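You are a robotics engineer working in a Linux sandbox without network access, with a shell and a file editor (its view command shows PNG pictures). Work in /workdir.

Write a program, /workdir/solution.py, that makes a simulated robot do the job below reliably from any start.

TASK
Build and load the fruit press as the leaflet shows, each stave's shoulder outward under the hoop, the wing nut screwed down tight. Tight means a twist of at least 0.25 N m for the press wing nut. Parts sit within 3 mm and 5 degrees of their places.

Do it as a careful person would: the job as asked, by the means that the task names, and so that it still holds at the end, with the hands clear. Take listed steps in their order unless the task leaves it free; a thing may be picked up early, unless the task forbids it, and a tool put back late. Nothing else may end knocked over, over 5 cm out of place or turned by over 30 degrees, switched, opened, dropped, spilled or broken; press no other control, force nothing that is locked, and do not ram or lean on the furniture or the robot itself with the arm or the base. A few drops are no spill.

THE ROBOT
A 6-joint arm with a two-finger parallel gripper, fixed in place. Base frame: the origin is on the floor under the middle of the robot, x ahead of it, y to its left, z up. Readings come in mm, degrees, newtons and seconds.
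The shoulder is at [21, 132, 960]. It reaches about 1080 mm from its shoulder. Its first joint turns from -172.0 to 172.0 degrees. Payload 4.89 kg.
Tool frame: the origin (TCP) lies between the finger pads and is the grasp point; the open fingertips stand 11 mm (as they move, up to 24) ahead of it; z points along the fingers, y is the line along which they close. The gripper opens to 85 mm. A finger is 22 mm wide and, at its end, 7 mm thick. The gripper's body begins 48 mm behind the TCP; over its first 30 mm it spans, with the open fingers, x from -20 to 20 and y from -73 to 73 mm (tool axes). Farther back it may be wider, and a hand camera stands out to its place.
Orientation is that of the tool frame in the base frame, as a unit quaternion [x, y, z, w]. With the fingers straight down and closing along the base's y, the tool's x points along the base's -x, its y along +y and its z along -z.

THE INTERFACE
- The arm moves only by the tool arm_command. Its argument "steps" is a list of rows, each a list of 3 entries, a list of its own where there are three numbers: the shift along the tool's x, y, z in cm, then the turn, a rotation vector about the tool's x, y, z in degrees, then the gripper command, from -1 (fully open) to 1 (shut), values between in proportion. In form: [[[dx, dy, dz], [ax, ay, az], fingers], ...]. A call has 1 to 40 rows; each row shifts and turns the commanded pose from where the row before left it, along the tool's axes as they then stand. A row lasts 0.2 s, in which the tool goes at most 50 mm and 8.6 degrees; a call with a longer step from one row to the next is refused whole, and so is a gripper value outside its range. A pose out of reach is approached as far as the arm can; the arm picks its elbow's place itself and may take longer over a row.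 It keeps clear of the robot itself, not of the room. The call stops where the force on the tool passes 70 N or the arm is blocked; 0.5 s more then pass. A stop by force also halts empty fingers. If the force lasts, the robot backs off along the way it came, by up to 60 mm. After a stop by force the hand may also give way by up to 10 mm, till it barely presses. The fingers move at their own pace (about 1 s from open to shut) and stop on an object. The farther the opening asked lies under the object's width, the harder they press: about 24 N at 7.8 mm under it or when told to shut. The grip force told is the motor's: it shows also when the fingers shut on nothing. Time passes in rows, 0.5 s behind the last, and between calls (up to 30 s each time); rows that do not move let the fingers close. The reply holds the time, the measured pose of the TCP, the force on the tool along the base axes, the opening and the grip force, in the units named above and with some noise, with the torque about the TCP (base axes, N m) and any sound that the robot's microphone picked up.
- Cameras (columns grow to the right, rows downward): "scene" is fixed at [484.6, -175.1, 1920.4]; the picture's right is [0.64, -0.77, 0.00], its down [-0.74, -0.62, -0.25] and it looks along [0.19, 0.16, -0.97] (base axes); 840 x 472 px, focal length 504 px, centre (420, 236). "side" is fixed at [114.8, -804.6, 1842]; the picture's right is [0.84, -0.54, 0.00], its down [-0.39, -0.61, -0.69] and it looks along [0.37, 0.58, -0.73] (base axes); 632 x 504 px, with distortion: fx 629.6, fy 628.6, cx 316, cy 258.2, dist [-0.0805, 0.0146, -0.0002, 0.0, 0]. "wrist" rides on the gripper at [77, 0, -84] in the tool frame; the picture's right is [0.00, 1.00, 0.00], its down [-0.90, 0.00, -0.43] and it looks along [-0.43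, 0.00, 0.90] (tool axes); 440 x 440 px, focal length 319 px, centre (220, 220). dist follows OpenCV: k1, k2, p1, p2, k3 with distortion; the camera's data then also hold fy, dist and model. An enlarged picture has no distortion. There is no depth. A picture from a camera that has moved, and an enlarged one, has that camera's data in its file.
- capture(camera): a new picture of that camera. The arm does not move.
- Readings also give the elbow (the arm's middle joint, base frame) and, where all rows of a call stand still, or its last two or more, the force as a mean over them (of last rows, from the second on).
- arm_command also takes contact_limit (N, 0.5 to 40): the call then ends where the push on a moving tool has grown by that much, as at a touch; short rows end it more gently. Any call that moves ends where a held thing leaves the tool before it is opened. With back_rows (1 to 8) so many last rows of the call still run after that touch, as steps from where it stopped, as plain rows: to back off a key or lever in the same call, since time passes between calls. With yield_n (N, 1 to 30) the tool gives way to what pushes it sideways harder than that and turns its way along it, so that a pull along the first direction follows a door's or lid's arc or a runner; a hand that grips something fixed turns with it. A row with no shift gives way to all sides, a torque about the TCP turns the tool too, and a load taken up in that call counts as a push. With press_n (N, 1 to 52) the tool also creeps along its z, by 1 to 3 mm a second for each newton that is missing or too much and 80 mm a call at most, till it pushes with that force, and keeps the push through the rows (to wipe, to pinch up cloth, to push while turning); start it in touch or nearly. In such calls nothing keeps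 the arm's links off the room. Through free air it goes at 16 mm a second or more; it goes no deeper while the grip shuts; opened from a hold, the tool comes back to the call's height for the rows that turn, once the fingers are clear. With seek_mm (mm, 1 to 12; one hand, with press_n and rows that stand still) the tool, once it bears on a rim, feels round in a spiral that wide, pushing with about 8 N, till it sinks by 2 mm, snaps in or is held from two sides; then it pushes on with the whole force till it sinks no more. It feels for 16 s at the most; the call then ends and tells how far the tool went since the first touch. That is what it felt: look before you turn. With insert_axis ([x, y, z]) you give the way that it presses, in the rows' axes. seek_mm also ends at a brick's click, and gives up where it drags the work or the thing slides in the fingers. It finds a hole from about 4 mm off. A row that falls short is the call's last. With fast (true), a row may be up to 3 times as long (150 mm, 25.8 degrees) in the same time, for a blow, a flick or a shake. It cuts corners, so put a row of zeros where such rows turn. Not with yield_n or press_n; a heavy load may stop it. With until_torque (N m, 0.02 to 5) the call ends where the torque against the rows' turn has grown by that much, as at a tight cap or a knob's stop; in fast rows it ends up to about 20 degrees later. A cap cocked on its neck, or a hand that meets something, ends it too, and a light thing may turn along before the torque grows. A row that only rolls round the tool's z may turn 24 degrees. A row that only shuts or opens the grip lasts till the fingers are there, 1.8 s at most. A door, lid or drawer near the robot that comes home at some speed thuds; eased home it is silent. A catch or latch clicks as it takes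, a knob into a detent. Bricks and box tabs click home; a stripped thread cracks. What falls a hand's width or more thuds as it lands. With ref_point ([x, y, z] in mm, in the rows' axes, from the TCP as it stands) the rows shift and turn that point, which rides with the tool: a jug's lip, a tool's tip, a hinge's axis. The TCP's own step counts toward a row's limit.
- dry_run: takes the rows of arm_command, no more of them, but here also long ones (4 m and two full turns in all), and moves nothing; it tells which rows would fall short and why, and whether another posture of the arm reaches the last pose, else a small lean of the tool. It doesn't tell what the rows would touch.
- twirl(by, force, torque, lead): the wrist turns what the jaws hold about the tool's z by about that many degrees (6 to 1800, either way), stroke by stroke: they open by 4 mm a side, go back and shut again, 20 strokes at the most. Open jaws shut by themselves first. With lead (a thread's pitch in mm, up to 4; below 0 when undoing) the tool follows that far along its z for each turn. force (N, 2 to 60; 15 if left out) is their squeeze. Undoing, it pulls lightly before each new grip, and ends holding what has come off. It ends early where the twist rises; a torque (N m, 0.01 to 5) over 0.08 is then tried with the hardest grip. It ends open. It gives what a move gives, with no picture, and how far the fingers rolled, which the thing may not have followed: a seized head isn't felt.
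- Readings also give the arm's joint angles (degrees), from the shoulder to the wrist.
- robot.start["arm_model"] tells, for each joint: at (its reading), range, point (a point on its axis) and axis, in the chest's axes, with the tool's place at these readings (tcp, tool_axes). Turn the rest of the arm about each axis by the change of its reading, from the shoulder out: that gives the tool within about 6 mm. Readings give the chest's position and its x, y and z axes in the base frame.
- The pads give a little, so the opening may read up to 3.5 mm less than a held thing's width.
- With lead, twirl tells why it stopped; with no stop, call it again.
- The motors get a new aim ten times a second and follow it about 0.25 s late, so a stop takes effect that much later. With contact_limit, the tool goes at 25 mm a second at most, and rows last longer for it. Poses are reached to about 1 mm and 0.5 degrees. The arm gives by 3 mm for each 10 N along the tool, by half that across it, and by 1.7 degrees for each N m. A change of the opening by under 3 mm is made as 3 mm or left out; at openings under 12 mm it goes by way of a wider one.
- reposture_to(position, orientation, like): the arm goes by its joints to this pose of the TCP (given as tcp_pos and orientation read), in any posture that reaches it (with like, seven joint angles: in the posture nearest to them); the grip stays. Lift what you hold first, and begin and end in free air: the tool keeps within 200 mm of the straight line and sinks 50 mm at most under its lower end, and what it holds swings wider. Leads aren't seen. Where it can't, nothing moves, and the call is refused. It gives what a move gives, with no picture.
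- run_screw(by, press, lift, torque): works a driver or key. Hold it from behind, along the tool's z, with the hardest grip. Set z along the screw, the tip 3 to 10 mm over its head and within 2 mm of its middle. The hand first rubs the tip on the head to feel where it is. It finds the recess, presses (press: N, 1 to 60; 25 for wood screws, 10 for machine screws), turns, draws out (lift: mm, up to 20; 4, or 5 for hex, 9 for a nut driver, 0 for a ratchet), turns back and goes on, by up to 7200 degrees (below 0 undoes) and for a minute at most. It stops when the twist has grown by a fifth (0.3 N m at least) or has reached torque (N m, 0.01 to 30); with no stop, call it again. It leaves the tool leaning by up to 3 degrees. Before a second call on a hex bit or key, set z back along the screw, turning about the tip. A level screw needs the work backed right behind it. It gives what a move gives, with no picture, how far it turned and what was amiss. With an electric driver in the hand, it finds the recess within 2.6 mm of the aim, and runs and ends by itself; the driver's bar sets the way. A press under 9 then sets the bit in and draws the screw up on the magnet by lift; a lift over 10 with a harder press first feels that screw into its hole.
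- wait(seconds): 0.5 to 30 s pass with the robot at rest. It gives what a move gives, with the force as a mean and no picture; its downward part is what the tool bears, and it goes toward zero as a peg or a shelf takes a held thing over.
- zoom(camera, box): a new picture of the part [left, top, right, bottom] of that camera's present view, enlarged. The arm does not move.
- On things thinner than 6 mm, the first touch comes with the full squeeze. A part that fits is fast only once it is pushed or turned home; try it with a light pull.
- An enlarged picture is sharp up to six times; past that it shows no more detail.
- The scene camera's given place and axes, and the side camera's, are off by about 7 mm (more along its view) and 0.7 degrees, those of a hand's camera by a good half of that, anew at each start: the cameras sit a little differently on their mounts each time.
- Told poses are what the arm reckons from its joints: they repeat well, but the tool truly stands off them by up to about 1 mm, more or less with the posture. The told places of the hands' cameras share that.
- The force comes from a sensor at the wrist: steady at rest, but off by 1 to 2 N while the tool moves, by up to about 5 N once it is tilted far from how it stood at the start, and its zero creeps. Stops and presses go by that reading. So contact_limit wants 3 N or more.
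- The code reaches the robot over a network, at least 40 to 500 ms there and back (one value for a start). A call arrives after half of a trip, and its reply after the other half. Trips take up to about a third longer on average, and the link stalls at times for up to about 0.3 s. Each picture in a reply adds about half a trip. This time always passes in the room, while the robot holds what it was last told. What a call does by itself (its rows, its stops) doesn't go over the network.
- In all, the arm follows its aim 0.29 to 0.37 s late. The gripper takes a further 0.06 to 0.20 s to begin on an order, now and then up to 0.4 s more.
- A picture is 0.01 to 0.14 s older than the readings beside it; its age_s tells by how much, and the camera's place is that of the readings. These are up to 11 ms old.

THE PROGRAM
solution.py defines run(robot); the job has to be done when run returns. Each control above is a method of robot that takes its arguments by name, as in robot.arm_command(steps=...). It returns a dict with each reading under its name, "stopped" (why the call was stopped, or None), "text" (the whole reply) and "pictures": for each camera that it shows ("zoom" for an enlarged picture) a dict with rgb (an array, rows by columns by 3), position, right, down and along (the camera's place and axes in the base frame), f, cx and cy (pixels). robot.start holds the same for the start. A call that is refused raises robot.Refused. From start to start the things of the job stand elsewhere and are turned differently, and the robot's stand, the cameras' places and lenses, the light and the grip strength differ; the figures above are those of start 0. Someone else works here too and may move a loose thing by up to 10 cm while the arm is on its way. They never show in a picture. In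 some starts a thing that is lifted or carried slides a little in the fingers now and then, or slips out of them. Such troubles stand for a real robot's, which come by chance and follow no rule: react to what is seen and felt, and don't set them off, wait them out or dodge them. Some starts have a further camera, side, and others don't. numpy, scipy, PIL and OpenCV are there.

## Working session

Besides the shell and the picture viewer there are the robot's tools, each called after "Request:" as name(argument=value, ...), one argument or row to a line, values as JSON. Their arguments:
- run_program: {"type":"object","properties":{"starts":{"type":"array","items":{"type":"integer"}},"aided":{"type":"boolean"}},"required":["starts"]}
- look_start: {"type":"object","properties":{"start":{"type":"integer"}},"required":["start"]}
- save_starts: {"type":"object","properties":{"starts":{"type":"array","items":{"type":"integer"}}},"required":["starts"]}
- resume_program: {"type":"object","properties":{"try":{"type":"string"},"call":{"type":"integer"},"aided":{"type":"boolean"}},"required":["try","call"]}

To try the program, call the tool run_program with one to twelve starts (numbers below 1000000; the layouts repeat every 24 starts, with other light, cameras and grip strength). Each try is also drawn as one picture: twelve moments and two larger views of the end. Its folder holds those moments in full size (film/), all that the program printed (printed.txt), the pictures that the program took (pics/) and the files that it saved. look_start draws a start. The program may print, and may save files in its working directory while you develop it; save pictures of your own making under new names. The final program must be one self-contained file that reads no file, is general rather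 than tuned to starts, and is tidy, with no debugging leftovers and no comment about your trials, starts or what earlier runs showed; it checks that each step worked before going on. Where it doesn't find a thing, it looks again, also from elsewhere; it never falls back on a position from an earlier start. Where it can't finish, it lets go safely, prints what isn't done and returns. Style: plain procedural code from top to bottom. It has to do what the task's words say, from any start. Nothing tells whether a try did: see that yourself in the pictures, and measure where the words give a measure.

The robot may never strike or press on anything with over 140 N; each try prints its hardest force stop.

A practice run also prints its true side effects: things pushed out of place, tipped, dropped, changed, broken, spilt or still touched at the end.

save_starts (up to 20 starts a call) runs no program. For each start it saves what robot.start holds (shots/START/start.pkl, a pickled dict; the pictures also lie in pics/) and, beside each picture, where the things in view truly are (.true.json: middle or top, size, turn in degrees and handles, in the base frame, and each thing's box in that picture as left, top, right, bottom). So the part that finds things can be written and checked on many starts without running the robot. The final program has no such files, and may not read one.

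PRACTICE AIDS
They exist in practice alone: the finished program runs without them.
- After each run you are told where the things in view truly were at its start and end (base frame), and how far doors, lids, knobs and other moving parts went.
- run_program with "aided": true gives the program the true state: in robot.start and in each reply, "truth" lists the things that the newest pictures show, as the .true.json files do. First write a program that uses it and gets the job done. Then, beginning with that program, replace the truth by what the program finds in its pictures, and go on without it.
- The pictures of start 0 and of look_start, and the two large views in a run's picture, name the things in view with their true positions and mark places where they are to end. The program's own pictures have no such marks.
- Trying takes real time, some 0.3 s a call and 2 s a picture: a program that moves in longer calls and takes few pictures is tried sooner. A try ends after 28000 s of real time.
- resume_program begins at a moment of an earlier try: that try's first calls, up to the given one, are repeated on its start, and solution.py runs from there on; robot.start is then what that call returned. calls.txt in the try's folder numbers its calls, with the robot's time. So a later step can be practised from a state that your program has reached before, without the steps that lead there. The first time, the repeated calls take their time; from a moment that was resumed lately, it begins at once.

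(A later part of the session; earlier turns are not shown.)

```bash
cd /workdir && cat src/d_cam.py src/e_fit.py src/f_find.py
```

```text
# ---------------------------------------------------------------- pictures

def camera_pose(tool):
    frame = np.eye(4)
    frame[:3, :3], frame[:3, 3] = CAMERA_AXES.T, CAMERA_PLACE
    return tool @ frame


def make_view(picture, tool, width):
    told = np.eye(4)
    told[:3, :3] = Rotation.from_matrix(
        np.array([picture["right"], picture["down"], picture["along"]]).T).as_matrix()
    told[:3, 3] = picture["position"]
    return {"told": told, "camera": told, "f": picture["f"], "rgb": picture["rgb"], "tool": tool,
            "width": width, "centre": np.array([picture["cx"], picture["cy"]]) - 0.5}


def take_view(job, target=None, radius=None):
    """A wrist picture; with a target, one that is enlarged to show that radius round it."""
    if target is None:
        picture = job["robot"].capture(camera="wrist")["pictures"]["wrist"]
    else:
        seen = apply(inverse(camera_pose(job["tool"])), target)
        half = int(np.clip(radius * CAMERA_FOCAL / seen[2], 40, CAMERA_SIZE / 2 - 10))
        middle = np.clip(CAMERA_SIZE / 2 + CAMERA_FOCAL * seen[:2] / seen[2], half, CAMERA_SIZE - half)
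        box = [int(value) + side * half for side in (-1, 1) for value in middle]
        picture = job["robot"].zoom(camera="wrist", box=box)["pictures"]["zoom"]
    return prepare_view(job, make_view(picture, job["tool"], job["width"]))


def log_colours(rgb):
    red, green, blue = np.log(cv2.GaussianBlur(rgb.astype(np.float32), (0, 0), 0.8) + 3).transpose(2, 0, 1)
    return np.dstack([red - green, blue - green, green])


def prepare_view(job, view):
    """Adds the true camera, the part of the picture that the hand leaves clear, and the colours."""
    view["camera"] = nudged(view["told"], job["mount"])
    boxes = [box_corners(box) for box in hand_boxes(view["width"])[:8]]
    for box in boxes:
        box[:, 1] = np.copysign(np.maximum(abs(box[:, 1]), view["width"] / 2), box[:, 1].sum())
    boxes = [apply(view["tool"], box) for box in boxes]
    view["clear"] = 1 - cv2.dilate(hull_mask(view, boxes), np.ones((9, 9))).astype(np.float32)
    tints = log_colours(view["rgb"])
    view["brightness"] = tints[..., 2] + 0.6 * tints[..., 0]
    tints[..., :2] -= job["cast"]
    table = tints[..., 2][(norm(tints[..., :2]) < 0.03) & (view["clear"] > 0) & (tints[..., 2] > 4)]
    tints[..., 2] -= np.percentile(table, 55) if len(table) > 4000 else 5.0
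    tints[..., :2] += np.maximum(tints[..., :1] - 0.6, 0) * np.float32([-1, 0.2])
    a, b, level = tints.transpose(2, 0, 1)
    costs = {}
    for name, samples in COLOURS.items():
        cost = np.min([(a - red) ** 2 + (b - blue) ** 2 + 0.16 * (level - level.clip(low, high)) ** 2
                       for red, blue, low, high in samples], axis=0)
        costs[name] = cv2.morphologyEx(cost, cv2.MORPH_CLOSE, np.ones((5, 5))) if name in ("pale", "brown") else cost
    least = np.min(list(costs.values()), axis=0)
    odds = {name: np.exp((least - cost) / 0.005) for name, cost in costs.items()}
    view["colours"] = {name: value / sum(odds.values()) for name, value in odds.items()}
    view["tints"] = tints * np.float32([1, 1, 0.25])
    return view


def hull_mask(view, pieces):
    mask = np.zeros(view["rgb"].shape[:2], np.uint8)
    for piece in pieces:
        hull = cv2.convexHull(project(view, piece).clip(-9000, 9000).astype(np.float32))
        cv2.fillConvexPoly(mask, np.round(hull * 16).astype(np.int32), 1, shift=4)
    return mask


def project(view, points):
    seen = (points - view["camera"][:3, 3]) @ view["camera"][:3, :3]
    return view["centre"] + view["f"] * seen[..., :2] / np.maximum(seen[..., 2:], 1.0)


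def sample(image, pixels):
    """The image's values at a list or a table of pixel places."""
    if not len(pixels):
        return np.zeros(pixels.shape[:-1] + image.shape[2:])
    values = cv2.remap(image, pixels.reshape(len(pixels), -1, 2).astype(np.float32), None, cv2.INTER_LINEAR)
    return values.reshape(pixels.shape[:-1] + image.shape[2:])


# ---------------------------------------------------------------- fitting shapes to pictures

def middle_of(thing):
    return apply(thing["pose"], SHAPES[thing["kind"]]["middle"])


def points_of(thing):
    return apply(thing["pose"], SHAPES[thing["kind"]]["surface"])


def scale_at(view, place):
    """Pixels for each mm at a place."""
    return view["f"] / max(30.0, (place - view["camera"][:3, 3]) @ view["camera"][:3, 2])


def outline(thing, view):
    """Points along a thing's silhouette, and the outward direction in the picture at each."""
    pieces = [apply(thing["pose"], piece) for piece in SHAPES[thing["kind"]]["pieces"]]
    points, normals = [], []
    for piece in pieces:
        pixels = project(view, piece)
        order = cv2.convexHull(pixels.astype(np.float32), returnPoints=False)[:, 0]
        onward = np.append(order[1:], order[0])
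        sides = pixels[onward] - pixels[order]
        lengths = norm(sides)
        ends = np.cumsum(lengths)
        marks = np.arange(2.0, ends[-1], max(3.0, ends[-1] / 120))
        index = np.searchsorted(ends, marks)
        share = ((ends[index] - marks) / lengths[index])[:, None]
        points.append(share * piece[order[index]] + (1 - share) * piece[onward[index]])
        normals.append(sides[index, ::-1] * (1, -1) / lengths[index, None])
    points, normals = np.vstack(points), np.vstack(normals)
    outer = sample(hull_mask(view, pieces), project(view, points) + 2.5 * normals) == 0
    return points[outer], normals[outer]


def likeness(name, view):
    """An image of the tints, and of how well each pixel suits a kind of thing."""
    colour = SHAPES[name]["colour"]
    if colour not in view:
        like = sum(view["colours"][wood] for wood in WOODS) if colour in WOODS else view["colours"][colour]
        view[colour] = np.dstack([view["tints"], cv2.dilate(2 * like + view["colours"][colour], np.ones((3, 3)))])
    return view[colour]


def silhouette_edges(thing, view):
    return *outline(thing, view), likeness(thing["kind"], view)


def top_edges(thing, view):
    """The base's top faces, which are told from what lies round them by their brightness."""
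    points, ways = apply(thing["pose"], BASE_EDGES[0]), BASE_EDGES[1] @ thing["pose"][:3, :3].T
    pixels = project(view, points)
    normals = (project(view, points + np.cross(UP, ways)) - pixels)[:, ::-1] * (-1, 1)
    normals *= np.sign(np.sum((project(view, points + ways) - pixels) * normals, axis=1))[:, None]
    return points, normals / norm(normals)[:, None], view["brightness"]


def find_edges(view, points, normals, image, reach, step):
    """Where the image falls most along each normal, and by how much."""
    offsets = np.arange(-reach - step, reach + step + 0.1, 0.5)
    lines = project(view, points)[:, None] + normals[:, None] * offsets[:, None]
    profile = np.cumsum(sample(image, lines), axis=1)
    span = int(2 * step)
    inner = (profile[:, span:-span] - profile[:, :-2 * span]) / span
    outer = (profile[:, 2 * span:] - profile[:, span:-span]) / span
    falls = inner - outer if image.ndim == 2 else inner[..., 3] * norm((inner - outer)[..., :3])
    offsets = offsets[span:-span] + 0.25
    best = np.argmax(falls * (1 - 0.3 * (offsets / reach) ** 2), axis=1)
    found = project(view, points) + normals * offsets[best][:, None]
    clear = np.minimum(*(sample(view["clear"], found + side * step * normals) for side in (-1, 1))) > 0.9
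    return found, np.where(clear & (best > 0) & (best < len(offsets) - 1), falls[np.arange(len(best)), best], 0)


def fit(thing, views, spread, reaches, edges=silhouette_edges, mount=None, about=None):
    """Moves a thing's pose till its edges lie on those in the pictures.

    spread tells how far it may move along and round the axes of about; reaches, how far off edges are
    sought in each round. With mount, the camera's error is fitted too, and returned.
    """
    about = pose(middle_of(thing)) if about is None else about
    start = inverse(about) @ thing["pose"]
    spread = np.r_[spread, MOUNT_SPREAD if mount is not None else []]
    change = np.r_[np.zeros(6), mount if mount is not None else []]
    for reach in reaches:
        found = []
        for view in views:
            points, normals, image = edges(thing, view)
            scale = scale_at(view, middle_of(thing))
            pixels, falls = find_edges(view, points, normals, image, max(1.5, reach * scale), max(2.0, scale))
            keep = falls > 0.15
            found.append((view, points[keep], normals[keep] / scale, pixels[keep], np.minimum(falls[keep], 0.5)))
        weight = np.concatenate([entry[-1] for entry in found])
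        back = inverse(thing["pose"])

        def gaps(values):
            shift = nudged(about, values[:6]) @ start @ back
            for view in views if mount is not None else []:
                view["camera"] = nudged(view["told"], values[6:])
            return np.concatenate([np.sum((project(view, apply(shift, points)) - pixels) * normals, axis=1)
                                   for view, points, normals, pixels, _ in found])

        slopes = np.array([gaps(change + 0.01 * unit) for unit in np.eye(len(change))])
        now = gaps(change)
        slopes, step = (slopes - now) / 0.01, np.zeros(len(change))
        for _ in range(5):
            trust = weight / (1 + ((now + step @ slopes) / (0.25 * reach + 0.15)) ** 2) / (0.2 * reach) ** 2
            step = -np.linalg.solve((slopes * trust) @ slopes.T + np.diag(spread ** -2.0),
                                    (slopes * trust) @ now + change / spread ** 2)
        change += step
        gaps(change)
        thing["pose"] = nudged(about, change[:6]) @ start
    return change[6:]


# ---------------------------------------------------------------- finding things

def evidence(views, images, low, high, cell):
    """For each cell of a box, the mean of the images over the views that show it."""
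    count = np.ceil((np.array(high) - low) / cell).astype(int) + 1
    total = np.zeros((count[2], count[0], count[1], 2), np.float32)
    for view, image in zip(views, images):
        lens = np.array([[view["f"], 0, view["centre"][0]], [0, view["f"], view["centre"][1]], [0, 0, 1]])
        lens = lens @ inverse(view["camera"])[:3]
        both = np.dstack([image * view["clear"], view["clear"]])
        for k, layer in enumerate(total):
            warp = lens @ [[0, cell, low[0]], [cell, 0, low[1]], [0, 0, low[2] + k * cell], [0, 0, 1]]
            layer += cv2.warpPerspective(both, warp, layer.shape[1::-1], flags=cv2.WARP_INVERSE_MAP + cv2.INTER_LINEAR)
    return (total[..., 0] / np.maximum(total[..., 1], 1.7)).transpose(1, 2, 0)


def cover(things, views, anew=True):
    """Marks in each view how far off the known things are, and which colours they account for."""
    for view in views:
        if anew:
            view["depth"] = np.full(view["clear"].shape, 9000, np.float32)
            view["known"] = {name: np.zeros(view["clear"].shape, np.uint8) for name in COLOURS}
        for thing in things:
            kind = SHAPES[thing["kind"]]
            mask = cv2.dilate(hull_mask(view, [apply(thing["pose"], piece) for piece in kind["pieces"]]), np.ones((5, 5)))
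            for name in {"oak": ("oak", "brown"), "white": ("white", "pale", "red", "brown"), "steel": ("dark",)
                         }.get(kind["colour"], (kind["colour"],)):
                view["known"][name] |= mask
            if thing["kind"] not in ("leaflet", "rack"):
                distance = norm(middle_of(thing) - view["camera"][:3, 3])
                view["depth"][(mask > 0) & (view["depth"] > distance)] = distance


def judge(thing, views):
    """How much of a thing's outline and surface the pictures bear out, and how much of it they show."""
    kind = SHAPES[thing["kind"]]
    hits, fills, sights = [], [], 0.0
    for view in views:
        nearer = view["depth"] < norm(middle_of(thing) - view["camera"][:3, 3]) - 10
        free = view["clear"] * ~nearer
        points, normals, image = silhouette_edges(thing, view)
        scale = scale_at(view, middle_of(thing))
        pixels = project(view, points)
        shown = sample(free, pixels) > 0.9
        found, falls = find_edges(view, points, normals, image, 2.5 * max(1.0, scale), max(2.0, scale))
        hits.append((np.minimum(falls / 0.2, 1) / (1 + (norm(found - pixels) / max(1.1, 0.9 * scale)) ** 4))[shown])
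        pixels = project(view, apply(thing["pose"], kind["inner"]))
        fills.append(sample(view["colours"][kind["colour"]], pixels)[sample(free, pixels) > 0.9])
        sights += shown.mean() if len(shown) else 0.0
    match, fill = (sum(map(np.sum, part)) / (sum(map(len, part)) + 1) for part in (hits, fills))
    thing.update(score=match * min(1.0, fill / 0.7), fill=fill, sights=sights)
    return thing["score"]


def guess_pose(job, name, volume, low, seed, attitudes):
    """A random search round a seed for the pose that best fills the volume: on the table in an attitude, or any."""
    kind, chance = SHAPES[name], job["chance"]
    inner, shell = len(kind["inner"]), len(kind["shell"])
    probes = (np.vstack([kind["inner"], kind["shell"]]) - kind["middle"]).astype(np.float32)
    weights = np.repeat([1 / inner, -0.7 / shell], [inner, shell])
    count, axes = (1500 * len(attitudes), UP) if attitudes else (8000, np.ones(3))
    if attitudes:
        angles = np.c_[chance.uniform(0, 360, count), chance.choice(attitudes, count)]
        turns = Rotation.from_euler("ZYX", angles, degrees=True)
    else:
        turns = Rotation.random(count, chance)
    places = seed - turns.apply(chance.choice(kind["inner"], count) - kind["middle"])
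    lever = 12 if name == "stave" and attitudes == UPRIGHT else kind["radius"]
    for jitter in (6.0, 4.0, 3.0, 2.0, 1.0, 0.0):
        matrices = turns.as_matrix().astype(np.float32)
        floor = job["table"] - (matrices[:, 2] @ (kind["corners"] - kind["middle"]).T).min(1)
        places[:, 2] = floor if attitudes else np.maximum(places[:, 2], floor - 3)
        cells = np.round(((matrices @ probes.T).transpose(0, 2, 1) + (places - low)[:, None]) / CELL).astype(int)
        merits = volume[tuple(cells.clip(0, np.array(volume.shape) - 1).transpose(2, 0, 1))] @ weights
        order = np.argsort(-merits)
        result = np.eye(4)
        result[:3, :3], result[:3, 3] = turns[order[0]].as_matrix(), places[order[0]]
        keep = np.repeat(order[:count // 60], 20)
        places = places[keep] + chance.normal(0, jitter, (len(keep), 3))
        turns = Rotation.from_rotvec(chance.normal(0, jitter / lever, (len(keep), 3)) * axes) * turns[keep]
    return result @ pose(-kind["middle"])


def best_fit(name, guesses, views, spread, reaches):
    """Fits each guess of a thing's pose to the pictures and gives the best outcome."""
    tries = [{"kind": name, "pose": guess} for guess in guesses]
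    for thing in tries:
        fit(thing, views, spread, reaches)
        judge(thing, views)
    return max(tries, key=lambda thing: thing["score"])


def laid_flat(job, name, frame):
    """The nearest pose in which a thing rests on the table with one of its axes upright."""
    kind, axis = SHAPES[name], np.abs(frame[2, :3]).argmax()
    level = np.eye(4)
    level[:3, :3] = Rotation.align_vectors([UP], [frame[:3, axis] * np.sign(frame[2, axis])])[0].as_matrix()
    result = shifted(level @ frame, apply(frame, kind["middle"]) - apply(level @ frame, kind["middle"]))
    return shifted(result, (job["table"] - (apply(result, kind["corners"])[:, 2].min() if axis < 2 or frame[2, 2] < 0
                                            else result[2, 3])) * UP)


def lies_flat(job, thing, slack):
    """Whether a thing rests on the table, to within some mm and degrees."""
    flat = laid_flat(job, thing["kind"], thing["pose"])
    height = middle_of(thing)[2] - apply(flat, SHAPES[thing["kind"]]["middle"])[2]
    return abs(height) < slack and norm(turn_between(flat, thing["pose"])) < 2 * slack


def settle(job, name, guess, views, resting):
    """The best fit of a rough pose, or of one that it could be mistaken for; if resting, on the table only."""
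    kind, thing = SHAPES[name], {"kind": name, "pose": guess, "score": 0.0}
    reaches = (12, 8, 5, 3, 2) if name == "rack" else (7, 5, 3, 2, 1.5)

    def variants(frame, step):
        yaws = {"stave": range(0, 360, step), "hoop": range(-20, 21, 10)}.get(name, [0])
        rolls = (0, 180) if name == "stave" and frame[2, 2] < 0.9 else (0,)
        return [frame @ pose(kind["middle"], yaw, 0, roll) @ pose(-kind["middle"]) for yaw in yaws for roll in rolls]

    if not resting:
        thing = best_fit(name, variants(guess, 90), views, TUMBLED, (10, 7) + reaches)
    if lies_flat(job, thing, 12):
        flat = laid_flat(job, name, thing["pose"])
        guesses = variants(flat, 45) if flat[2, 2] > 0.9 else [laid_flat(job, name, one) for one in variants(flat, 90)]
        flat = best_fit(name, guesses, views, STANDING, reaches)
        thing = flat if flat["score"] > thing["score"] - 0.07 else thing
    thing["pose"] = max((thing["pose"] @ twin for twin in kind["twins"]), key=lambda frame: frame[2, 2])
    return thing


def showing(views, place, most=4):
    """The views that show a place best."""
    def merit(view):
        pixel = project(view, place)
        return sample(view["clear"], pixel[None])[0] * scale_at(view, place) * (1 - norm(pixel - 220) / 500)
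    return sorted((view for view in views if merit(view) > 0), key=merit, reverse=True)[:most]


def short_of(job, names):
    """Those of the kinds of which not all are known."""
    return [name for name in names if sum(thing["kind"] == name for thing in job["things"]) < SHAPES[name]["count"]]


def unknown_volume(views, colour, low, high):
    """Where the views show a colour; what known things account for counts less."""
    return evidence(views, [view["colours"][colour] * (1 - np.float32(0.6) * view["known"][colour])
                            for view in views], low, high, CELL)


def seeds_of(job, views, name, low, high):
    """The places in a box that most look like a piece of an unknown thing of a kind, best first."""
    volume = unknown_volume(views, SHAPES[name]["colour"], low, high)
    merit = ndimage.uniform_filter(volume, 3)
    if name != "rack":
        merit -= 0.7 * np.maximum(ndimage.uniform_filter(volume, (25, 25, 1)) - 0.4, 0)
    best = merit.max(2)
    cells = np.argwhere((best == ndimage.maximum_filter(best, 7)) & (best > 0.55))
    cells = cells[np.argsort(-best[tuple(cells.T)])]
    seeds = low + CELL * np.c_[cells, merit.argmax(2)[tuple(cells.T)]]
    return seeds[on_table(job, seeds) & (norm(seeds[:, :2] - job["arm"]["axis"][:2]) < FARTHEST)]


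def search(job, views, names, seeds, upright, patience):
    """Adds things of these kinds, all of one colour, that the views show at the seeds."""
    colour, tried = SHAPES[names[0]]["colour"], []
    for seed in seeds:
        if len(tried) == patience or not (short_of(job, names) or upright and not tried and names[0] in CROWD):
            return
        near = showing(views, seed, 5)
        fresh = [sample(view["colours"][colour] * (1 - view["known"][colour]), project(view, seed[None]))[0] for view in near]
        if sum(fresh) < max(0.8, 0.4 * len(near)) or any(norm(seed - place) < 30 for place in tried):
            continue
        span = 2 * SHAPES[names[0]]["radius"] + 10
        low = np.r_[seed[:2] - span, job["table"] + 2]
        volume = unknown_volume(near, colour, low, np.r_[seed[:2] + span, seed[2] + 100])
        tries = [(name, attitudes) for name in (names if upright else short_of(job, names))
                 for attitudes in ([UPRIGHT] if upright else [[one] for one in LYING.get(name, UPRIGHT)] + [None])]
        thing = max((settle(job, name, guess_pose(job, name, volume, low, seed, attitudes), near, upright)
                     for name, attitudes in tries), key=lambda found: found["score"])
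        if thing["score"] > (0.5 if upright else 0.6) and thing["sights"] > 1.1 and could_lie_so(job, thing):
            job["things"].append(thing)
            cover([thing], views, anew=False)
        else:
            tried.append(seed)


def could_lie_so(job, thing):
    """Whether a thing has its room to itself and something to rest on."""
    kind, points = SHAPES[thing["kind"]], points_of(thing)
    for other in job["things"]:
        inner = apply(inverse(other["pose"]) @ thing["pose"], kind["inner"])
        if np.mean(outside(SHAPES[other["kind"]]["planes"], inner) < 0) > 0.3:
            return False
    others = apply(inverse(thing["pose"]), around(obstacles(job), middle_of(thing), kind["radius"] + 10))
    return points[:, 2].min() < job["table"] + 10 or len(others) > 0 and outside(kind["planes"], others).min() < 8


def on_table(job, points, margin=15.0):
    return (points[..., :2] @ job["edges"][:, :2].T + job["edges"][:, 2]).max(-1) < -margin


def patches(views, images, low, high, cell=5.0):
    """The patches at the height of low in which the images are bright, as lists of places, largest first."""
    bright = evidence(views, images, low, (*high[:2], low[2]), cell)[..., 0] > 0.5
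    labels, count = ndimage.label(ndimage.binary_opening(bright, iterations=2))
    return sorted((np.argwhere(labels == k + 1) * cell + low[:2] for k in range(count)), key=len, reverse=True)


def map_table(job, views, low, high):
    """Finds the table's edges, and the leaflet by the long edge that it stands on."""
    bare = [((norm(view["tints"][..., :2]) < 0.035) & (view["tints"][..., 2] > -0.2)).astype(np.float32) for view in views]
    job["bare"] = np.vstack([patch for patch in patches(views, bare, low, high) if len(patch) > 100])
    job["edges"] = ConvexHull(job["bare"]).equations
    cover(job["things"], views)
    paper = patches(views, [view["colours"]["white"] for view in views], low, high)
    paper = [patch[on_table(job, patch, 0)] for patch in paper]
    paper = np.vstack([np.zeros((0, 2))] + [patch for patch in paper if len(patch) > 200])
    if len(paper):
        corners = cv2.approxPolyDP(cv2.convexHull(paper.astype(np.float32)), 12, True)[:, 0]
        sides = corners - np.roll(corners, -1, axis=0)
        front = np.argmax(sides[:, 1])
        place = (*(corners[front] - sides[front] / 2), job["table"])
        leaflet = {"pose": pose(place, heading(sides[front]) - 90)}
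        along = [pose((0, offset, 0)) for offset in range(-160, 161, 40)]
        for steps in (along, [pose((x, 0, 0), yaw) for x in (-40, -20, 0) for yaw in (-9, 0, 9)], along):
            guesses = [leaflet["pose"] @ step for step in steps]
            leaflet = best_fit("leaflet", guesses, views, (20, 30, 1, 0.5, 0.5, 10), (25, 15, 10, 6, 4))
        job["things"].append(leaflet)


def find_things(job, views, low, high, patience):
    """Looks in a box for what is not known yet: first for things that stand, then for any that have tumbled."""
    cover(job["things"], views)
    for upright in (True, False):
        for names in (["rack"], ["pulp bundle", "board"], ["stave"], ["block"], ["wing nut"], ["hoop"]):
            if short_of(job, names) and (upright or names[0] != "rack") or upright and names[0] in CROWD:
                search(job, views, names, seeds_of(job, views, names[0], low, high), upright, patience)


def refresh(job, thing, views):
    """Fits a known thing anew, and forgets it where the views don't bear it out."""
    name, flat = thing["kind"], lies_flat(job, thing, 1.5)
    guess = laid_flat(job, name, thing["pose"]) if flat else thing["pose"]
    spread = STANDING if flat else STACKED if guess[2, 2] > 0.998 else TUMBLED
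    found = best_fit(name, [guess], views, spread, (4, 2, 1.5, 1))
    if found["sights"] < 1.2:
        return
    if found["score"] < 0.85 or spread == TUMBLED or flat and not (thing.get("sure") and guess[2, 2] > 0.9):
        found = max(found, settle(job, name, guess, views, flat), key=lambda one: one["score"])
    if found["score"] < 0.8:
        free = best_fit(name, [found["pose"]], views, TUMBLED, (7, 5, 3, 2, 1.5))
        found = free if free["score"] > found["score"] + 0.1 else found
    thing.update(found, sure=found["score"] > 0.75)
    if found["score"] < (0.4 if name == "hoop" else 0.5):
        forget(job, thing)


def look_again(job, views, low, high, patience):
    """Brings what is known of the loose things in a box up to date."""
    cover(job["things"], views)
    for thing in [thing for thing in job["things"] if is_loose(thing)]:
        place = middle_of(thing)
        if np.all((place > low) & (place < high)) and (near := showing(views, place)):
            refresh(job, thing, near)
    find_things(job, views, low, high, patience)


def is_loose(thing):
    return thing["kind"] not in FIXTURES and "place" not in thing


def is_known(job, thing):
    return any(thing is other for other in job["things"])


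def forget(job, thing):
    job["things"] = [other for other in job["things"] if other is not thing]
```

```bash
cd /workdir && cat src/g_plan.py src/h_look.py
```

```text
# ---------------------------------------------------------------- planning grips

# For each kind: the tool's yaw, the point between the pads, the width there, a cost, how far the hand may
# lean, and by how much the thing is left to twist into line as the fingers shut.
GRIPS = {
    "pulp bundle": [(90, (-0.3, side * 22, 56), 39.7, 0, 30, 0) for side in (-1, 1)]
                   + [(90, (-2.2, side * 30, 56), 37.2, 4, 15, 0) for side in (-1, 1)]
                   + [(90, (0, 0, 48), 41, 0, 135, 0)],
    "board": [(90, (-0.7, side * 22, 12), 43.2, 0, 30, 0) for side in (-1, 1)]
             + [(90, (-2.1, side * 31, 12), 40.4, 4, 15, 0) for side in (-1, 1)]
             + [(90, (0, 0, 12), 44.4, 0, 135, 0)],
    "stave": [(90, (-1.8, 0, 92), 10, 0, 15, 0), (90, (-1.8, 0, 94.5), 10, 0.5, 135, 0), (0, (-2, 0, 90), 29.6, 3, 135, 0)]
             + [(yaw, (0, 0, height), width, 4 + abs(height - 58) / 14, 135, 0)
                for yaw, width in ((90, 13.4), (0, 29.6)) for height in (8, 24, 40, 58, 72)]
             + [(90, (-1.8, 0, 94.5), 10, 4 + abs(twist) / 6, 60, twist) for twist in (-45, -30, -15, 15, 30, 45)],
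    "hoop": [(0, (side * 85, 0, 12), 16, 0, 45, 0) for side in (-1, 1)],
    "block": [(0, (offset, 0, 22), 22, abs(offset) / 15, 135, 0) for offset in (-28, -22, 0, 22, 28)]
             + [(90, (0, 0, 22), 78, 6, 60, 0)],
    "wing nut": [(0, (0, 0, 22), 36, 0, 180, 0)] + [(yaw, (0, 0, 22), 36, 2, 30, 0) for yaw in (-30, 30)]
                + [(yaw, (side * 54, 0, 26), 18, 12, 60, 0) for side in (-1, 1) for yaw in (-30, 0, 30)],
}


def obstacles(job, *ignored):
    return np.vstack([points_of(thing) for thing in job["things"] if not any(thing is other for other in ignored)])


def around(points, place, radius):
    return points[norm(points[:, :2] - place[:2]) < radius]


def clearance(job, tool, width, points, held=None):
    """The least gap, up to 25 mm, that the hand, the wrist and a held thing leave to the points and the table."""
    boxes = hand_boxes(width)
    slack = np.repeat([0.0, 4.0], [8, len(boxes) - 8])
    lowest = tool[2, 3] + np.minimum(boxes[:, 0] * tool[2, :3], boxes[:, 1] * tool[2, :3]).sum(1)
    gaps = [25.0, (lowest[8:] - job["table"]).min() - 8]
    local = apply(inverse(tool), points)
    near = local[np.all((local > boxes[:, 0].min(0) - 25) & (local < boxes[:, 1].max(0) + 25), axis=1)]
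    if len(near):
        gaps.append((norm(np.maximum(np.maximum(boxes[:, :1] - near, near - boxes[:, 1:]), 0)).min(1) - slack).min())
    joints = np.vstack([posture(job["arm"], tool)["joints"], apply(tool, (0, 0, -170))])
    high = points[points[:, 2] > joints[:, 2].min() - 95][::2]
    gaps.append(joints[:, 2].min() - job["table"] - 80)
    for a, b in zip(joints, joints[1:]) if len(high) else ():
        share = np.clip((high - a) @ (b - a) / norm(b - a) ** 2, 0, 1)
        gaps.append(norm(high - a - np.outer(share, b - a)).min() - 70)
    if held:
        kind = SHAPES[held["kind"]]
        near = apply(held["grip"], local)
        near = near[np.all(abs(near - kind["middle"]) < np.ptp(kind["corners"], axis=0) / 2 + 25, axis=1)]
        if len(near):
            gaps.append(outside(kind["planes"], near).min())
    return min(gaps)


def lowest_finger(tool, width):
    return min(apply(tool, box_corners(box))[:, 2].min() for box in hand_boxes(width)[:8])


def way_out(tool):
    """The steepest way up that leads along the pads."""
    way = UP - tool[:3, 1] * tool[2, 1]
    return way / norm(way)


def column(job, tool, heights):
    return [drawn_in(job["arm"], shifted(tool, height * way_out(tool))) for height in heights]


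def grips_for(job, thing):
    """The ways to take a thing as it lies, cheapest first: the tool's pose, also in the thing's frame, and more."""
    grips, frame = [], thing["pose"]
    for (yaw, point, width, cost, most, twist), side in itertools.product(GRIPS[thing["kind"]], (0, 180)):
        span = width + 26 * abs(direction(twist)[1])
        for lean in range(-most, most + 1, 15) if frame[2, 2] > 0.99 or not twist else ():
            tool = frame @ tool_pose(point, yaw + side + twist, lean) @ pose((0, 0, 11 - fingertip(width)))
            if tool[2, 2] > -0.49 or abs(tool[2, 1]) > 0.6:
                continue
            lift = max(0.0, job["table"] + 1.5 - lowest_finger(tool, width))
            tool = shifted(tool, lift * way_out(tool))
            own = apply(inverse(tool) @ frame, SHAPES[thing["kind"]]["surface"])
            if lift < 13 and not np.any((own[:, 2] < -28) & (abs(own[:, 0]) < 22)):
                grips.append({"kind": thing["kind"], "tool": tool, "width": width, "span": span, "rough": cost > 6,
                              "grip": inverse(frame @ pose(point, twist) @ inverse(pose(point))) @ tool,
                              "cost": cost + lean_cost(tool)})
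    return sorted(grips, key=lambda grip: grip["cost"])


def lean_cost(tool):
    return (np.degrees(np.arccos(min(1.0, -tool[2, 2]))) / 15) ** 1.5 / 2


def room_to_take(job, grip, points):
    """The gap that the hand has in coming down for a grip, and the best opening for that."""
    tool = grip["tool"]
    if not reachable(job["arm"], shifted(tool, 30 * UP)):
        return 0.0, 0.0
    room, opening = max((min(clearance(job, tool, opening, points), (opening - grip["span"]) / 2), opening)
                        for opening in np.minimum(grip["span"] + np.array([22, 14, 9, 6]), 85))
    for frame in column(job, tool, (20, 45, 80)):
        if room > 0:
            room = min(room, clearance(job, frame, opening, points))
    return room, opening


def room_to_set(job, goal, grip, points):
    """The gap that the hand has when it lets a thing go at a goal."""
    tool = goal["pose"] @ grip["grip"]
    if tool[2, 2] > (-0.999 if goal.get("threaded") else -0.49) or grip["rough"] and "place" in goal:
        return 0.0
    if lowest_finger(tool, grip["width"]) < job["table"] + 1:
        return 0.0
    if not (reachable(job["arm"], tool) and reachable(job["arm"], shifted(tool, 110 * UP))):
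        return 0.0
    return min(clearance(job, shifted(tool, height * UP), grip["width"] + RELEASE, points) for height in (0, 20, 50))


def in_press(job, thing):
    return norm((middle_of(thing) - job["press"][:3, 3])[:2]) < 80


def make_goal(frame, cost, **more):
    """A pose to set a thing in. It sinks in there by entry, and waits for that at door's way from it.

    facing is a further cost, by the way that the hand's camera faces.
    """
    return {"pose": frame, "cost": cost, "entry": 0.0, "door": np.zeros(3), "facing": np.zeros(3), **more}


def plan_move(job, thing, goals, *ignored):
    """The cheapest grip that takes a thing and sets it at one of the goals, or None."""
    points, best = obstacles(job, thing, *ignored), None
    nearby = around(points, middle_of(thing), 400)
    scenes = [around(points, goal["pose"][:3, 3], 400) for goal in goals]
    least = min((goal["cost"] - norm(goal["facing"]) for goal in goals), default=0)
    for grip in grips_for(job, thing) if goals else ():
        if best and grip["cost"] + least + 1.5 >= best["total"]:
            break
        room, opening = room_to_take(job, grip, nearby)
        for goal, scene in zip(goals, scenes) if room > (LEAST_GAP if in_press(job, thing) else 2.5) else ():
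            tool = goal["pose"] @ grip["grip"]
            turn = abs(posture(job["arm"], tool)["roll"] - posture(job["arm"], grip["tool"])["roll"])
            total = grip["cost"] + 12 / room + goal["cost"] + lean_cost(tool) + turn / 300 + tool[:3, 0] @ goal["facing"]
            if not best or total + 0.4 < best["total"]:
                gap = room_to_set(job, goal, grip, scene)
                if gap > LEAST_GAP and (not best or total + 4 / gap < best["total"]):
                    best = dict(grip, opening=opening, goal=goal, total=total + 4 / gap)
    return best


def free_spots(job, thing, attitude):
    """Goals on the bare table where a thing would rest in an attitude, clear of all else and within easy reach."""
    kind, spots = SHAPES[thing["kind"]], job["bare"][::7]
    reach = norm(spots - job["arm"]["axis"][:2])
    spots = spots[on_table(job, spots, 70) & (reach > 480) & (reach < 820)]
    resting = laid_flat(job, thing["kind"], attitude)
    resting[:2, 3] -= apply(resting, kind["middle"])[:2]
    others = obstacles(job, thing)[::9, :2]
    room = np.array([norm(others - spot).min() for spot in spots]) - norm(apply(resting, kind["corners"])[:, :2]).max()
    away = norm(spots - middle_of(thing)[:2])
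    costs = away / 150 + 200 / np.clip(room, 1, 80) + 2 * ~on_table(job, spots, 130)
    costs += 9 * (away < 90) * (thing["pose"][2, 2] > 0.99)
    goals = []
    while len(goals) < 32 and costs.min() < 20:
        spot, cost = spots[costs.argmin()], costs.min()
        goals += [make_goal(pose((*spot, 0), yaw) @ resting, cost) for yaw in range(0, 360, 45)]
        costs[norm(spots - spot) < 60] = 99
    return goals


def plan_drag(job, thing):
    """Where to press the shut fingers on a lying thing, and the shift that draws it into the open; or None."""
    points, own = around(obstacles(job, thing), middle_of(thing), 400), points_of(thing)
    if own[:, 2].min() > job["table"] + 10 or np.ptp(own[:, 2]) > 0.55 * np.ptp(own[:, :2], axis=0).max():
        return None
    solid, plan, best = KDTree(points), KDTree(points[:, :2]), None
    least = min(3.0, solid.query(own)[0].min()) - 0.5
    shifts = [length * direction(angle) for length in (50, 90) for angle in range(0, 360, 10)]
    shifts = [shift for shift in shifts if on_table(job, middle_of(thing) + shift, 60)
              and all(solid.query(own[::3] + share * shift)[0].min() > least for share in (0.1, 0.25, 0.5, 0.75, 1))]
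    rooms = [np.mean(np.minimum(plan.query((own[::9] + shift)[:, :2])[0], 80)) for shift in shifts]
    axis = thing["pose"][:3, np.ptp(SHAPES[thing["kind"]]["corners"], axis=0).argmax()]
    for offset, yaw, lean in itertools.product((0, -14, 14, -28, 28), range(0, 360, 30), (0, 20)):
        place = middle_of(thing) + offset * axis
        place[2] = around(own, place, 10)[:, 2].max(initial=job["table"])
        tool = tool_pose(place, yaw, lean) @ pose((0, 0, -fingertip(0)))
        for index in np.argsort(rooms)[::-1][:8]:
            merit = rooms[index] - abs(offset) / 2 - lean / 4
            frames = column(job, tool, (60, 30)) + [shifted(tool, share * shifts[index]) for share in (0, 0.3, 0.6, 1)]
            if (not best or merit > best[0]) and all(
                    reachable(job["arm"], frame) and clearance(job, frame, 0, points) > 3 for frame in frames):
                best = merit, tool, shifts[index]
    return best and best[1:]


# ---------------------------------------------------------------- planning paths

def travel(job, goal):
    """Moves the hand to a pose in free air, over all that stands between."""
    points, held = obstacles(job), job["held"]
    width = job["width"] if held else max(job["width"], job["opening"])
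    lowest = max(job["aim"][2, 3], goal[2, 3])
    if norm(goal[:2, 3] - job["aim"][:2, 3]) > 60:
        lowest = max(lowest, job["table"] + 145)
    for height in lowest + np.arange(0, 300, 20):
        out, back = ([drawn_in(job["arm"], shifted(end, lift * UP)) for lift in np.linspace(0, height - end[2, 3], 4)]
                     for end in (job["aim"], goal))
        across = swing_path(job["arm"], out[-1], back[-1])
        if all(clearance(job, frame, width, points, held) > 16 for frame in across[:-1]):
            break
    out, back = (way[1:] + way[-1:] if way[-1][2, 3] - way[0][2, 3] > 3 else [] for way in (out, back))
    return move(job, out + across + back[::-1] + [goal])


def look_from(job, target, side, distance, slant=25.5):
    """Takes the camera to where it sees a target from that side of the line from the robot."""
    radial = heading(target - job["arm"]["axis"])
    eye = target + distance * (np.cos(np.radians(slant)) * UP - np.sin(np.radians(slant)) * direction(radial + side))
    while True:
        sight = target - eye
        tool = tool_pose((0, 0, 0), heading(sight), np.degrees(np.arctan2(norm(sight[:2]), -sight[2])) - 25.5)
        tool[:3, 3] = eye - apply(tool, CAMERA_PLACE)
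        if posture(job["arm"], tool)["spare"] < 8:
            eye = eye - 10 * direction(radial)
        elif job["things"] and clearance(job, tool, 85, obstacles(job)) < 20:
            eye = eye + 10 * UP
        else:
            break
    job["opening"] = job["opening"] if job["held"] else 85
    return travel(job, tool)


def open_way(job, start, goal):
    """Points along a way for the held thing that keeps off other things and the table's edges."""
    cell, low, held = 10.0, job["bare"].min(0) - 60, job["held"]
    places = low + cell * np.stack(np.indices(((job["bare"].max(0) + 60 - low) // cell).astype(int)), axis=-1)
    heights, points = np.zeros(places.shape[:2]), obstacles(job)

    def index(place):
        return tuple(np.clip(np.round((place[..., :2] - low) / cell).astype(int), 0, np.array(heights.shape) - 1).T)

    def widened(radius):
        span = np.arange(-(radius // cell), radius // cell + 1) * cell
        return ndimage.maximum_filter(heights, footprint=np.hypot(*np.meshgrid(span, span)) <= radius)

    np.maximum.at(heights, index(points), points[:, 2] - job["table"])
    lift = np.maximum(widened(norm(SHAPES[held["kind"]]["corners"][:, :2]).max() + 22), widened(75) - held["grip"][2, 3] - 25)
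    edge = (places @ job["edges"][:, :2].T + job["edges"][:, 2]).max(-1)
    costs = 1 + ndimage.gaussian_filter(lift, 1) / 20 + widened(70) / 150 + np.maximum(0, edge / 60 + 2) ** 2
    costs += np.maximum(0, abs(norm(places - job["arm"]["axis"][:2]) - 660) - 220) / 10
    steps = np.array([(i, j) for i in (-1, 0, 1) for j in (-1, 0, 1) if i or j])
    total = np.full(costs.shape, np.inf)
    for _ in range(sum(costs.shape)):
        total[index(goal)] = 0
        options = np.array([np.roll(total, -step, (0, 1)) + np.hypot(*step) * costs for step in steps])
        total = options.min(0)
    way = [index(start)]
    while way[-1] != index(goal):
        way.append(tuple((way[-1] + steps[options[:, *way[-1]].argmin()]) % costs.shape))
    way = ndimage.gaussian_filter1d(places[tuple(np.transpose(way))], 1.5, axis=0, mode="nearest")
    return np.vstack([start[:2], way[2:-2], goal[:2]])


def poses_along(kind, way, start, goal, turn, delay):
    """A thing's poses along a way, at the height of the start; it turns by an angle on the middle stretch."""
    marks = np.r_[0, np.cumsum(norm(np.diff(way, axis=0)))]
    first, last = max(min(40, marks[-1] / 3), delay * marks[-1]), marks[-1] - min(45, marks[-1] / 3)
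    unturned = pose(yaw=-turn) @ goal
    count = int(max((last - first) / 20, np.hypot(turn, norm(turn_between(start, unturned))) / 7)) + 2
    stations = np.r_[np.linspace(0, first, int(first / 15) + 2)[:-1], np.linspace(first, last, count),
                     np.linspace(last, marks[-1], 6)[1:]]
    frames = []
    for mark in stations:
        share = np.clip((mark - first) / max(last - first, 1e-6), 0, 1)
        frame = pose(yaw=share * turn) @ blend(start, unturned, share)
        middle = [np.interp(mark, marks, way[:, 0]), np.interp(mark, marks, way[:, 1]), apply(start, kind["middle"])[2]]
        frames.append(shifted(frame, middle - apply(frame, kind["middle"])))
    return frames, np.clip(np.minimum(stations, marks[-1] - stations) / 3, 2, 15)


def lowest_safe(job, tool, margin, points):
    """How high the tool has to be for the hand and the held thing to keep a margin from the points."""
    held = job["held"]
    corners = apply(tool @ inverse(held["grip"]), SHAPES[held["kind"]]["corners"])
    hanging = tool[2, 3] - min(corners[:, 2].min(), lowest_finger(tool, job["width"]))
    points = around(points, tool[:3, 3], 330)
    height = around(points, tool[:3, 3], 200)[:, 2].max(initial=job["table"]) + hanging + 25
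    while height > job["table"] + hanging:
        gap = clearance(job, shifted(tool, (height - tool[2, 3]) * UP), job["width"], points, held) - margin
        if gap < 0:
            return height + 3
        height -= max(3, gap)
    return job["table"] + hanging


def carry(job, goal):
    """Carries the held thing to a pose, low and round what stands about."""
    held, kind, points = job["held"], SHAPES[job["held"]["kind"]], obstacles(job)
    start, end = job["aim"] @ inverse(held["grip"]), apply(goal, kind["middle"])
    way = open_way(job, apply(start, kind["middle"]), end)
    change = Rotation.from_matrix(goal[:3, :3] @ start[:3, :3].T).as_quat()
    turn = wrapped(2 * heading(change[[3, 2]]))
    for angle, delay in itertools.product((turn, turn - np.copysign(360, turn)), (0, 0.3, 0.55)):
        frames, margins = poses_along(kind, way, start, goal, angle, delay)
        tools = [frame @ held["grip"] for frame in frames]
        if all(reachable(job["arm"], tool, 1) and tool[2, 2] < -0.4 for tool in tools):
            break
    else:
        return move(job, column(job, job["aim"], (5, 20, 50)), step=25) and travel(job, goal @ held["grip"])
    heights = np.array([lowest_safe(job, tool, margin, points) for tool, margin in zip(tools, margins)]) + 7
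    heights[:3] = np.maximum(heights[:3], job["aim"][2, 3] + 6)
    heights[-6:] = np.maximum(heights[-6:], (goal @ held["grip"])[2, 3])
    heights = ndimage.grey_closing(ndimage.maximum_filter1d(heights, 3), 5)
    path = [drawn_in(job["arm"], shifted(tool, (height - tool[2, 3]) * UP), 1) for tool, height in zip(tools, heights)]
    return (move(job, column(job, job["aim"], [4]) + path[:-4], step=21)
            and move(job, path[-4:] + [goal @ held["grip"]], step=10, contact_limit=TOUCH))


# ---------------------------------------------------------------- looking round

def find_base(job, height, yaw):
    """Finds the red base with the hand at a height and a yaw, and the table's colour round the base."""
    move(job, column(job, job["aim"], [height - job["aim"][2, 3]]))
    job["mount"], views = np.zeros(6), []
    for row in ([(590, 170), (620, 0), (590, -170)], [(480, -420), (450, 0), (480, 420)]):
        for x, y in row:
            move(job, swing_path(job["arm"], job["aim"], tool_pose((x, y, height), yaw)))
            views.append(take_view(job))
        low = np.array([400, -600, height - 650])
        volume = evidence(views, [view["colours"]["red"] for view in views], low, low + (700, 1200, 400), 10.0) ** 2
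        radii = norm(np.stack(np.mgrid[-12:13, -12:13], axis=-1)) * 10
        disc = np.where(radii < 92, 1.0, -0.5 * (radii < 120)) / np.sum(radii < 92)
        response = cv2.filter2D(np.ascontiguousarray(volume), -1, disc)
        if response.max() > 0.4:
            break
    else:
        return None
    top = low + 10 * np.array(np.unravel_index(response.argmax(), response.shape))
    ring = top + [radius * direction(angle) for radius in range(130, 260, 8) for angle in range(0, 360, 3)] - 45 * UP
    tints = np.vstack([sample(log_colours(view["rgb"]), project(view, ring))[sample(view["clear"], project(view, ring)) > 0.9]
                       for view in views])[:, :2]
    job["cast"] = np.median(tints, axis=0)
    for radius in (0.1, 0.05, 0.03):
        job["cast"] = np.median(tints[norm(tints - job["cast"]) < radius], axis=0)
    cover([], [prepare_view(job, view) for view in views])
    guesses = [pose(top - 45 * UP, yaw) for yaw in range(0, 360, 30)]
    return best_fit("base", guesses, views, (30, 30, 30, 0.01, 0.01, 20), (20, 14, 9, 6, 4))


def calibrate(job, base):
    """Measures the base and the error of the camera's mount from all sides. False where its edges don't fit."""
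    job["table"] = base["pose"][2, 3]
    spindle = {"kind": "spindle", "pose": base["pose"] @ pose(FLOOR_OVER_TABLE * UP)}
    job["things"], views, fits = [base, spindle], [], []
    top, spread = apply(base["pose"], 55 * UP), (20, 20, 20, 0.01, 0.01, 5)
    for side, distance, slant, aside in ((100, 300, 25, 0), (0, 360, 25, 120), (0, 380, 6, 0), (0, 290, 25, 0),
                                         (0, 310, 48, 0), (0, 360, 25, -120), (-80, 300, 25, 0), (-155, 300, 25, 0)):
        look_from(job, top + (0, aside, 0), side, distance, slant)
        views.append(take_view(job, top, 115))
    rough = fit(base, views, spread, (12, 8, 6, 4, 3), mount=job["mount"])
    for yaw in (0, 120, 240):
        turned = dict(base, pose=base["pose"] @ pose(yaw=yaw))
        for view in views:
            view["camera"] = nudged(view["told"], rough)
        mount = fit(turned, views, spread, (3, 2, 2, 1.5, 1, 1, 0.7, 0.7), top_edges, rough)
        match = np.mean([find_edges(view, *top_edges(turned, view), 2, 2)[1] > 0.15 for view in views])
        fits.append((match, turned["pose"], mount))
    match, base["pose"], job["mount"] = max(fits, key=lambda one: one[0])
    job["table"] = base["pose"][2, 3]
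    job["press"] = spindle["pose"] = base["pose"] @ pose(FLOOR_OVER_TABLE * UP)
    return match > 0.7


def survey(job, side=0.0):
    """Looks over the whole table from a side, and notes what is on it."""
    middle, views = np.r_[job["press"][:2, 3], job["table"]], []
    for x, turn, row in ((-70, 20, range(-520, 601, 220)), (170, -20, range(580, -521, -220))):
        for y in row:
            look_from(job, middle + (x, y, 0), side + turn, 440)
            views.append(take_view(job))
    low, high = middle + (-330, -750, 0), middle + (460, 800, 190)
    if "edges" not in job:
        map_table(job, views, low, high)
    look_again(job, views, low + 2 * UP, high, 8)


def inspect(job, place, sides=(-50, 50), distance=280, slant=25.5):
    """Looks at a place from near by."""
    target, views = np.r_[place[:2], max(place[2], job["table"] + 25)], []
    for side in sides:
        look_from(job, target, side, distance, slant)
        views.append(take_view(job))
    low = np.r_[place[:2] - 170, job["table"] + 2]
    look_again(job, views, low, low + (340, 340, 190), 3)
    return views


def study(job, thing):
    """Looks at a thing before it is taken, and from more sides if it has tumbled. False where it isn't there."""
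    if thing["pose"][2, 2] > 0.99:
        inspect(job, middle_of(thing))
    if is_known(job, thing) and thing["pose"][2, 2] <= 0.99:
        inspect(job, middle_of(thing), (-125, -45, 45, 125), 240, 38)
    return is_known(job, thing)
```

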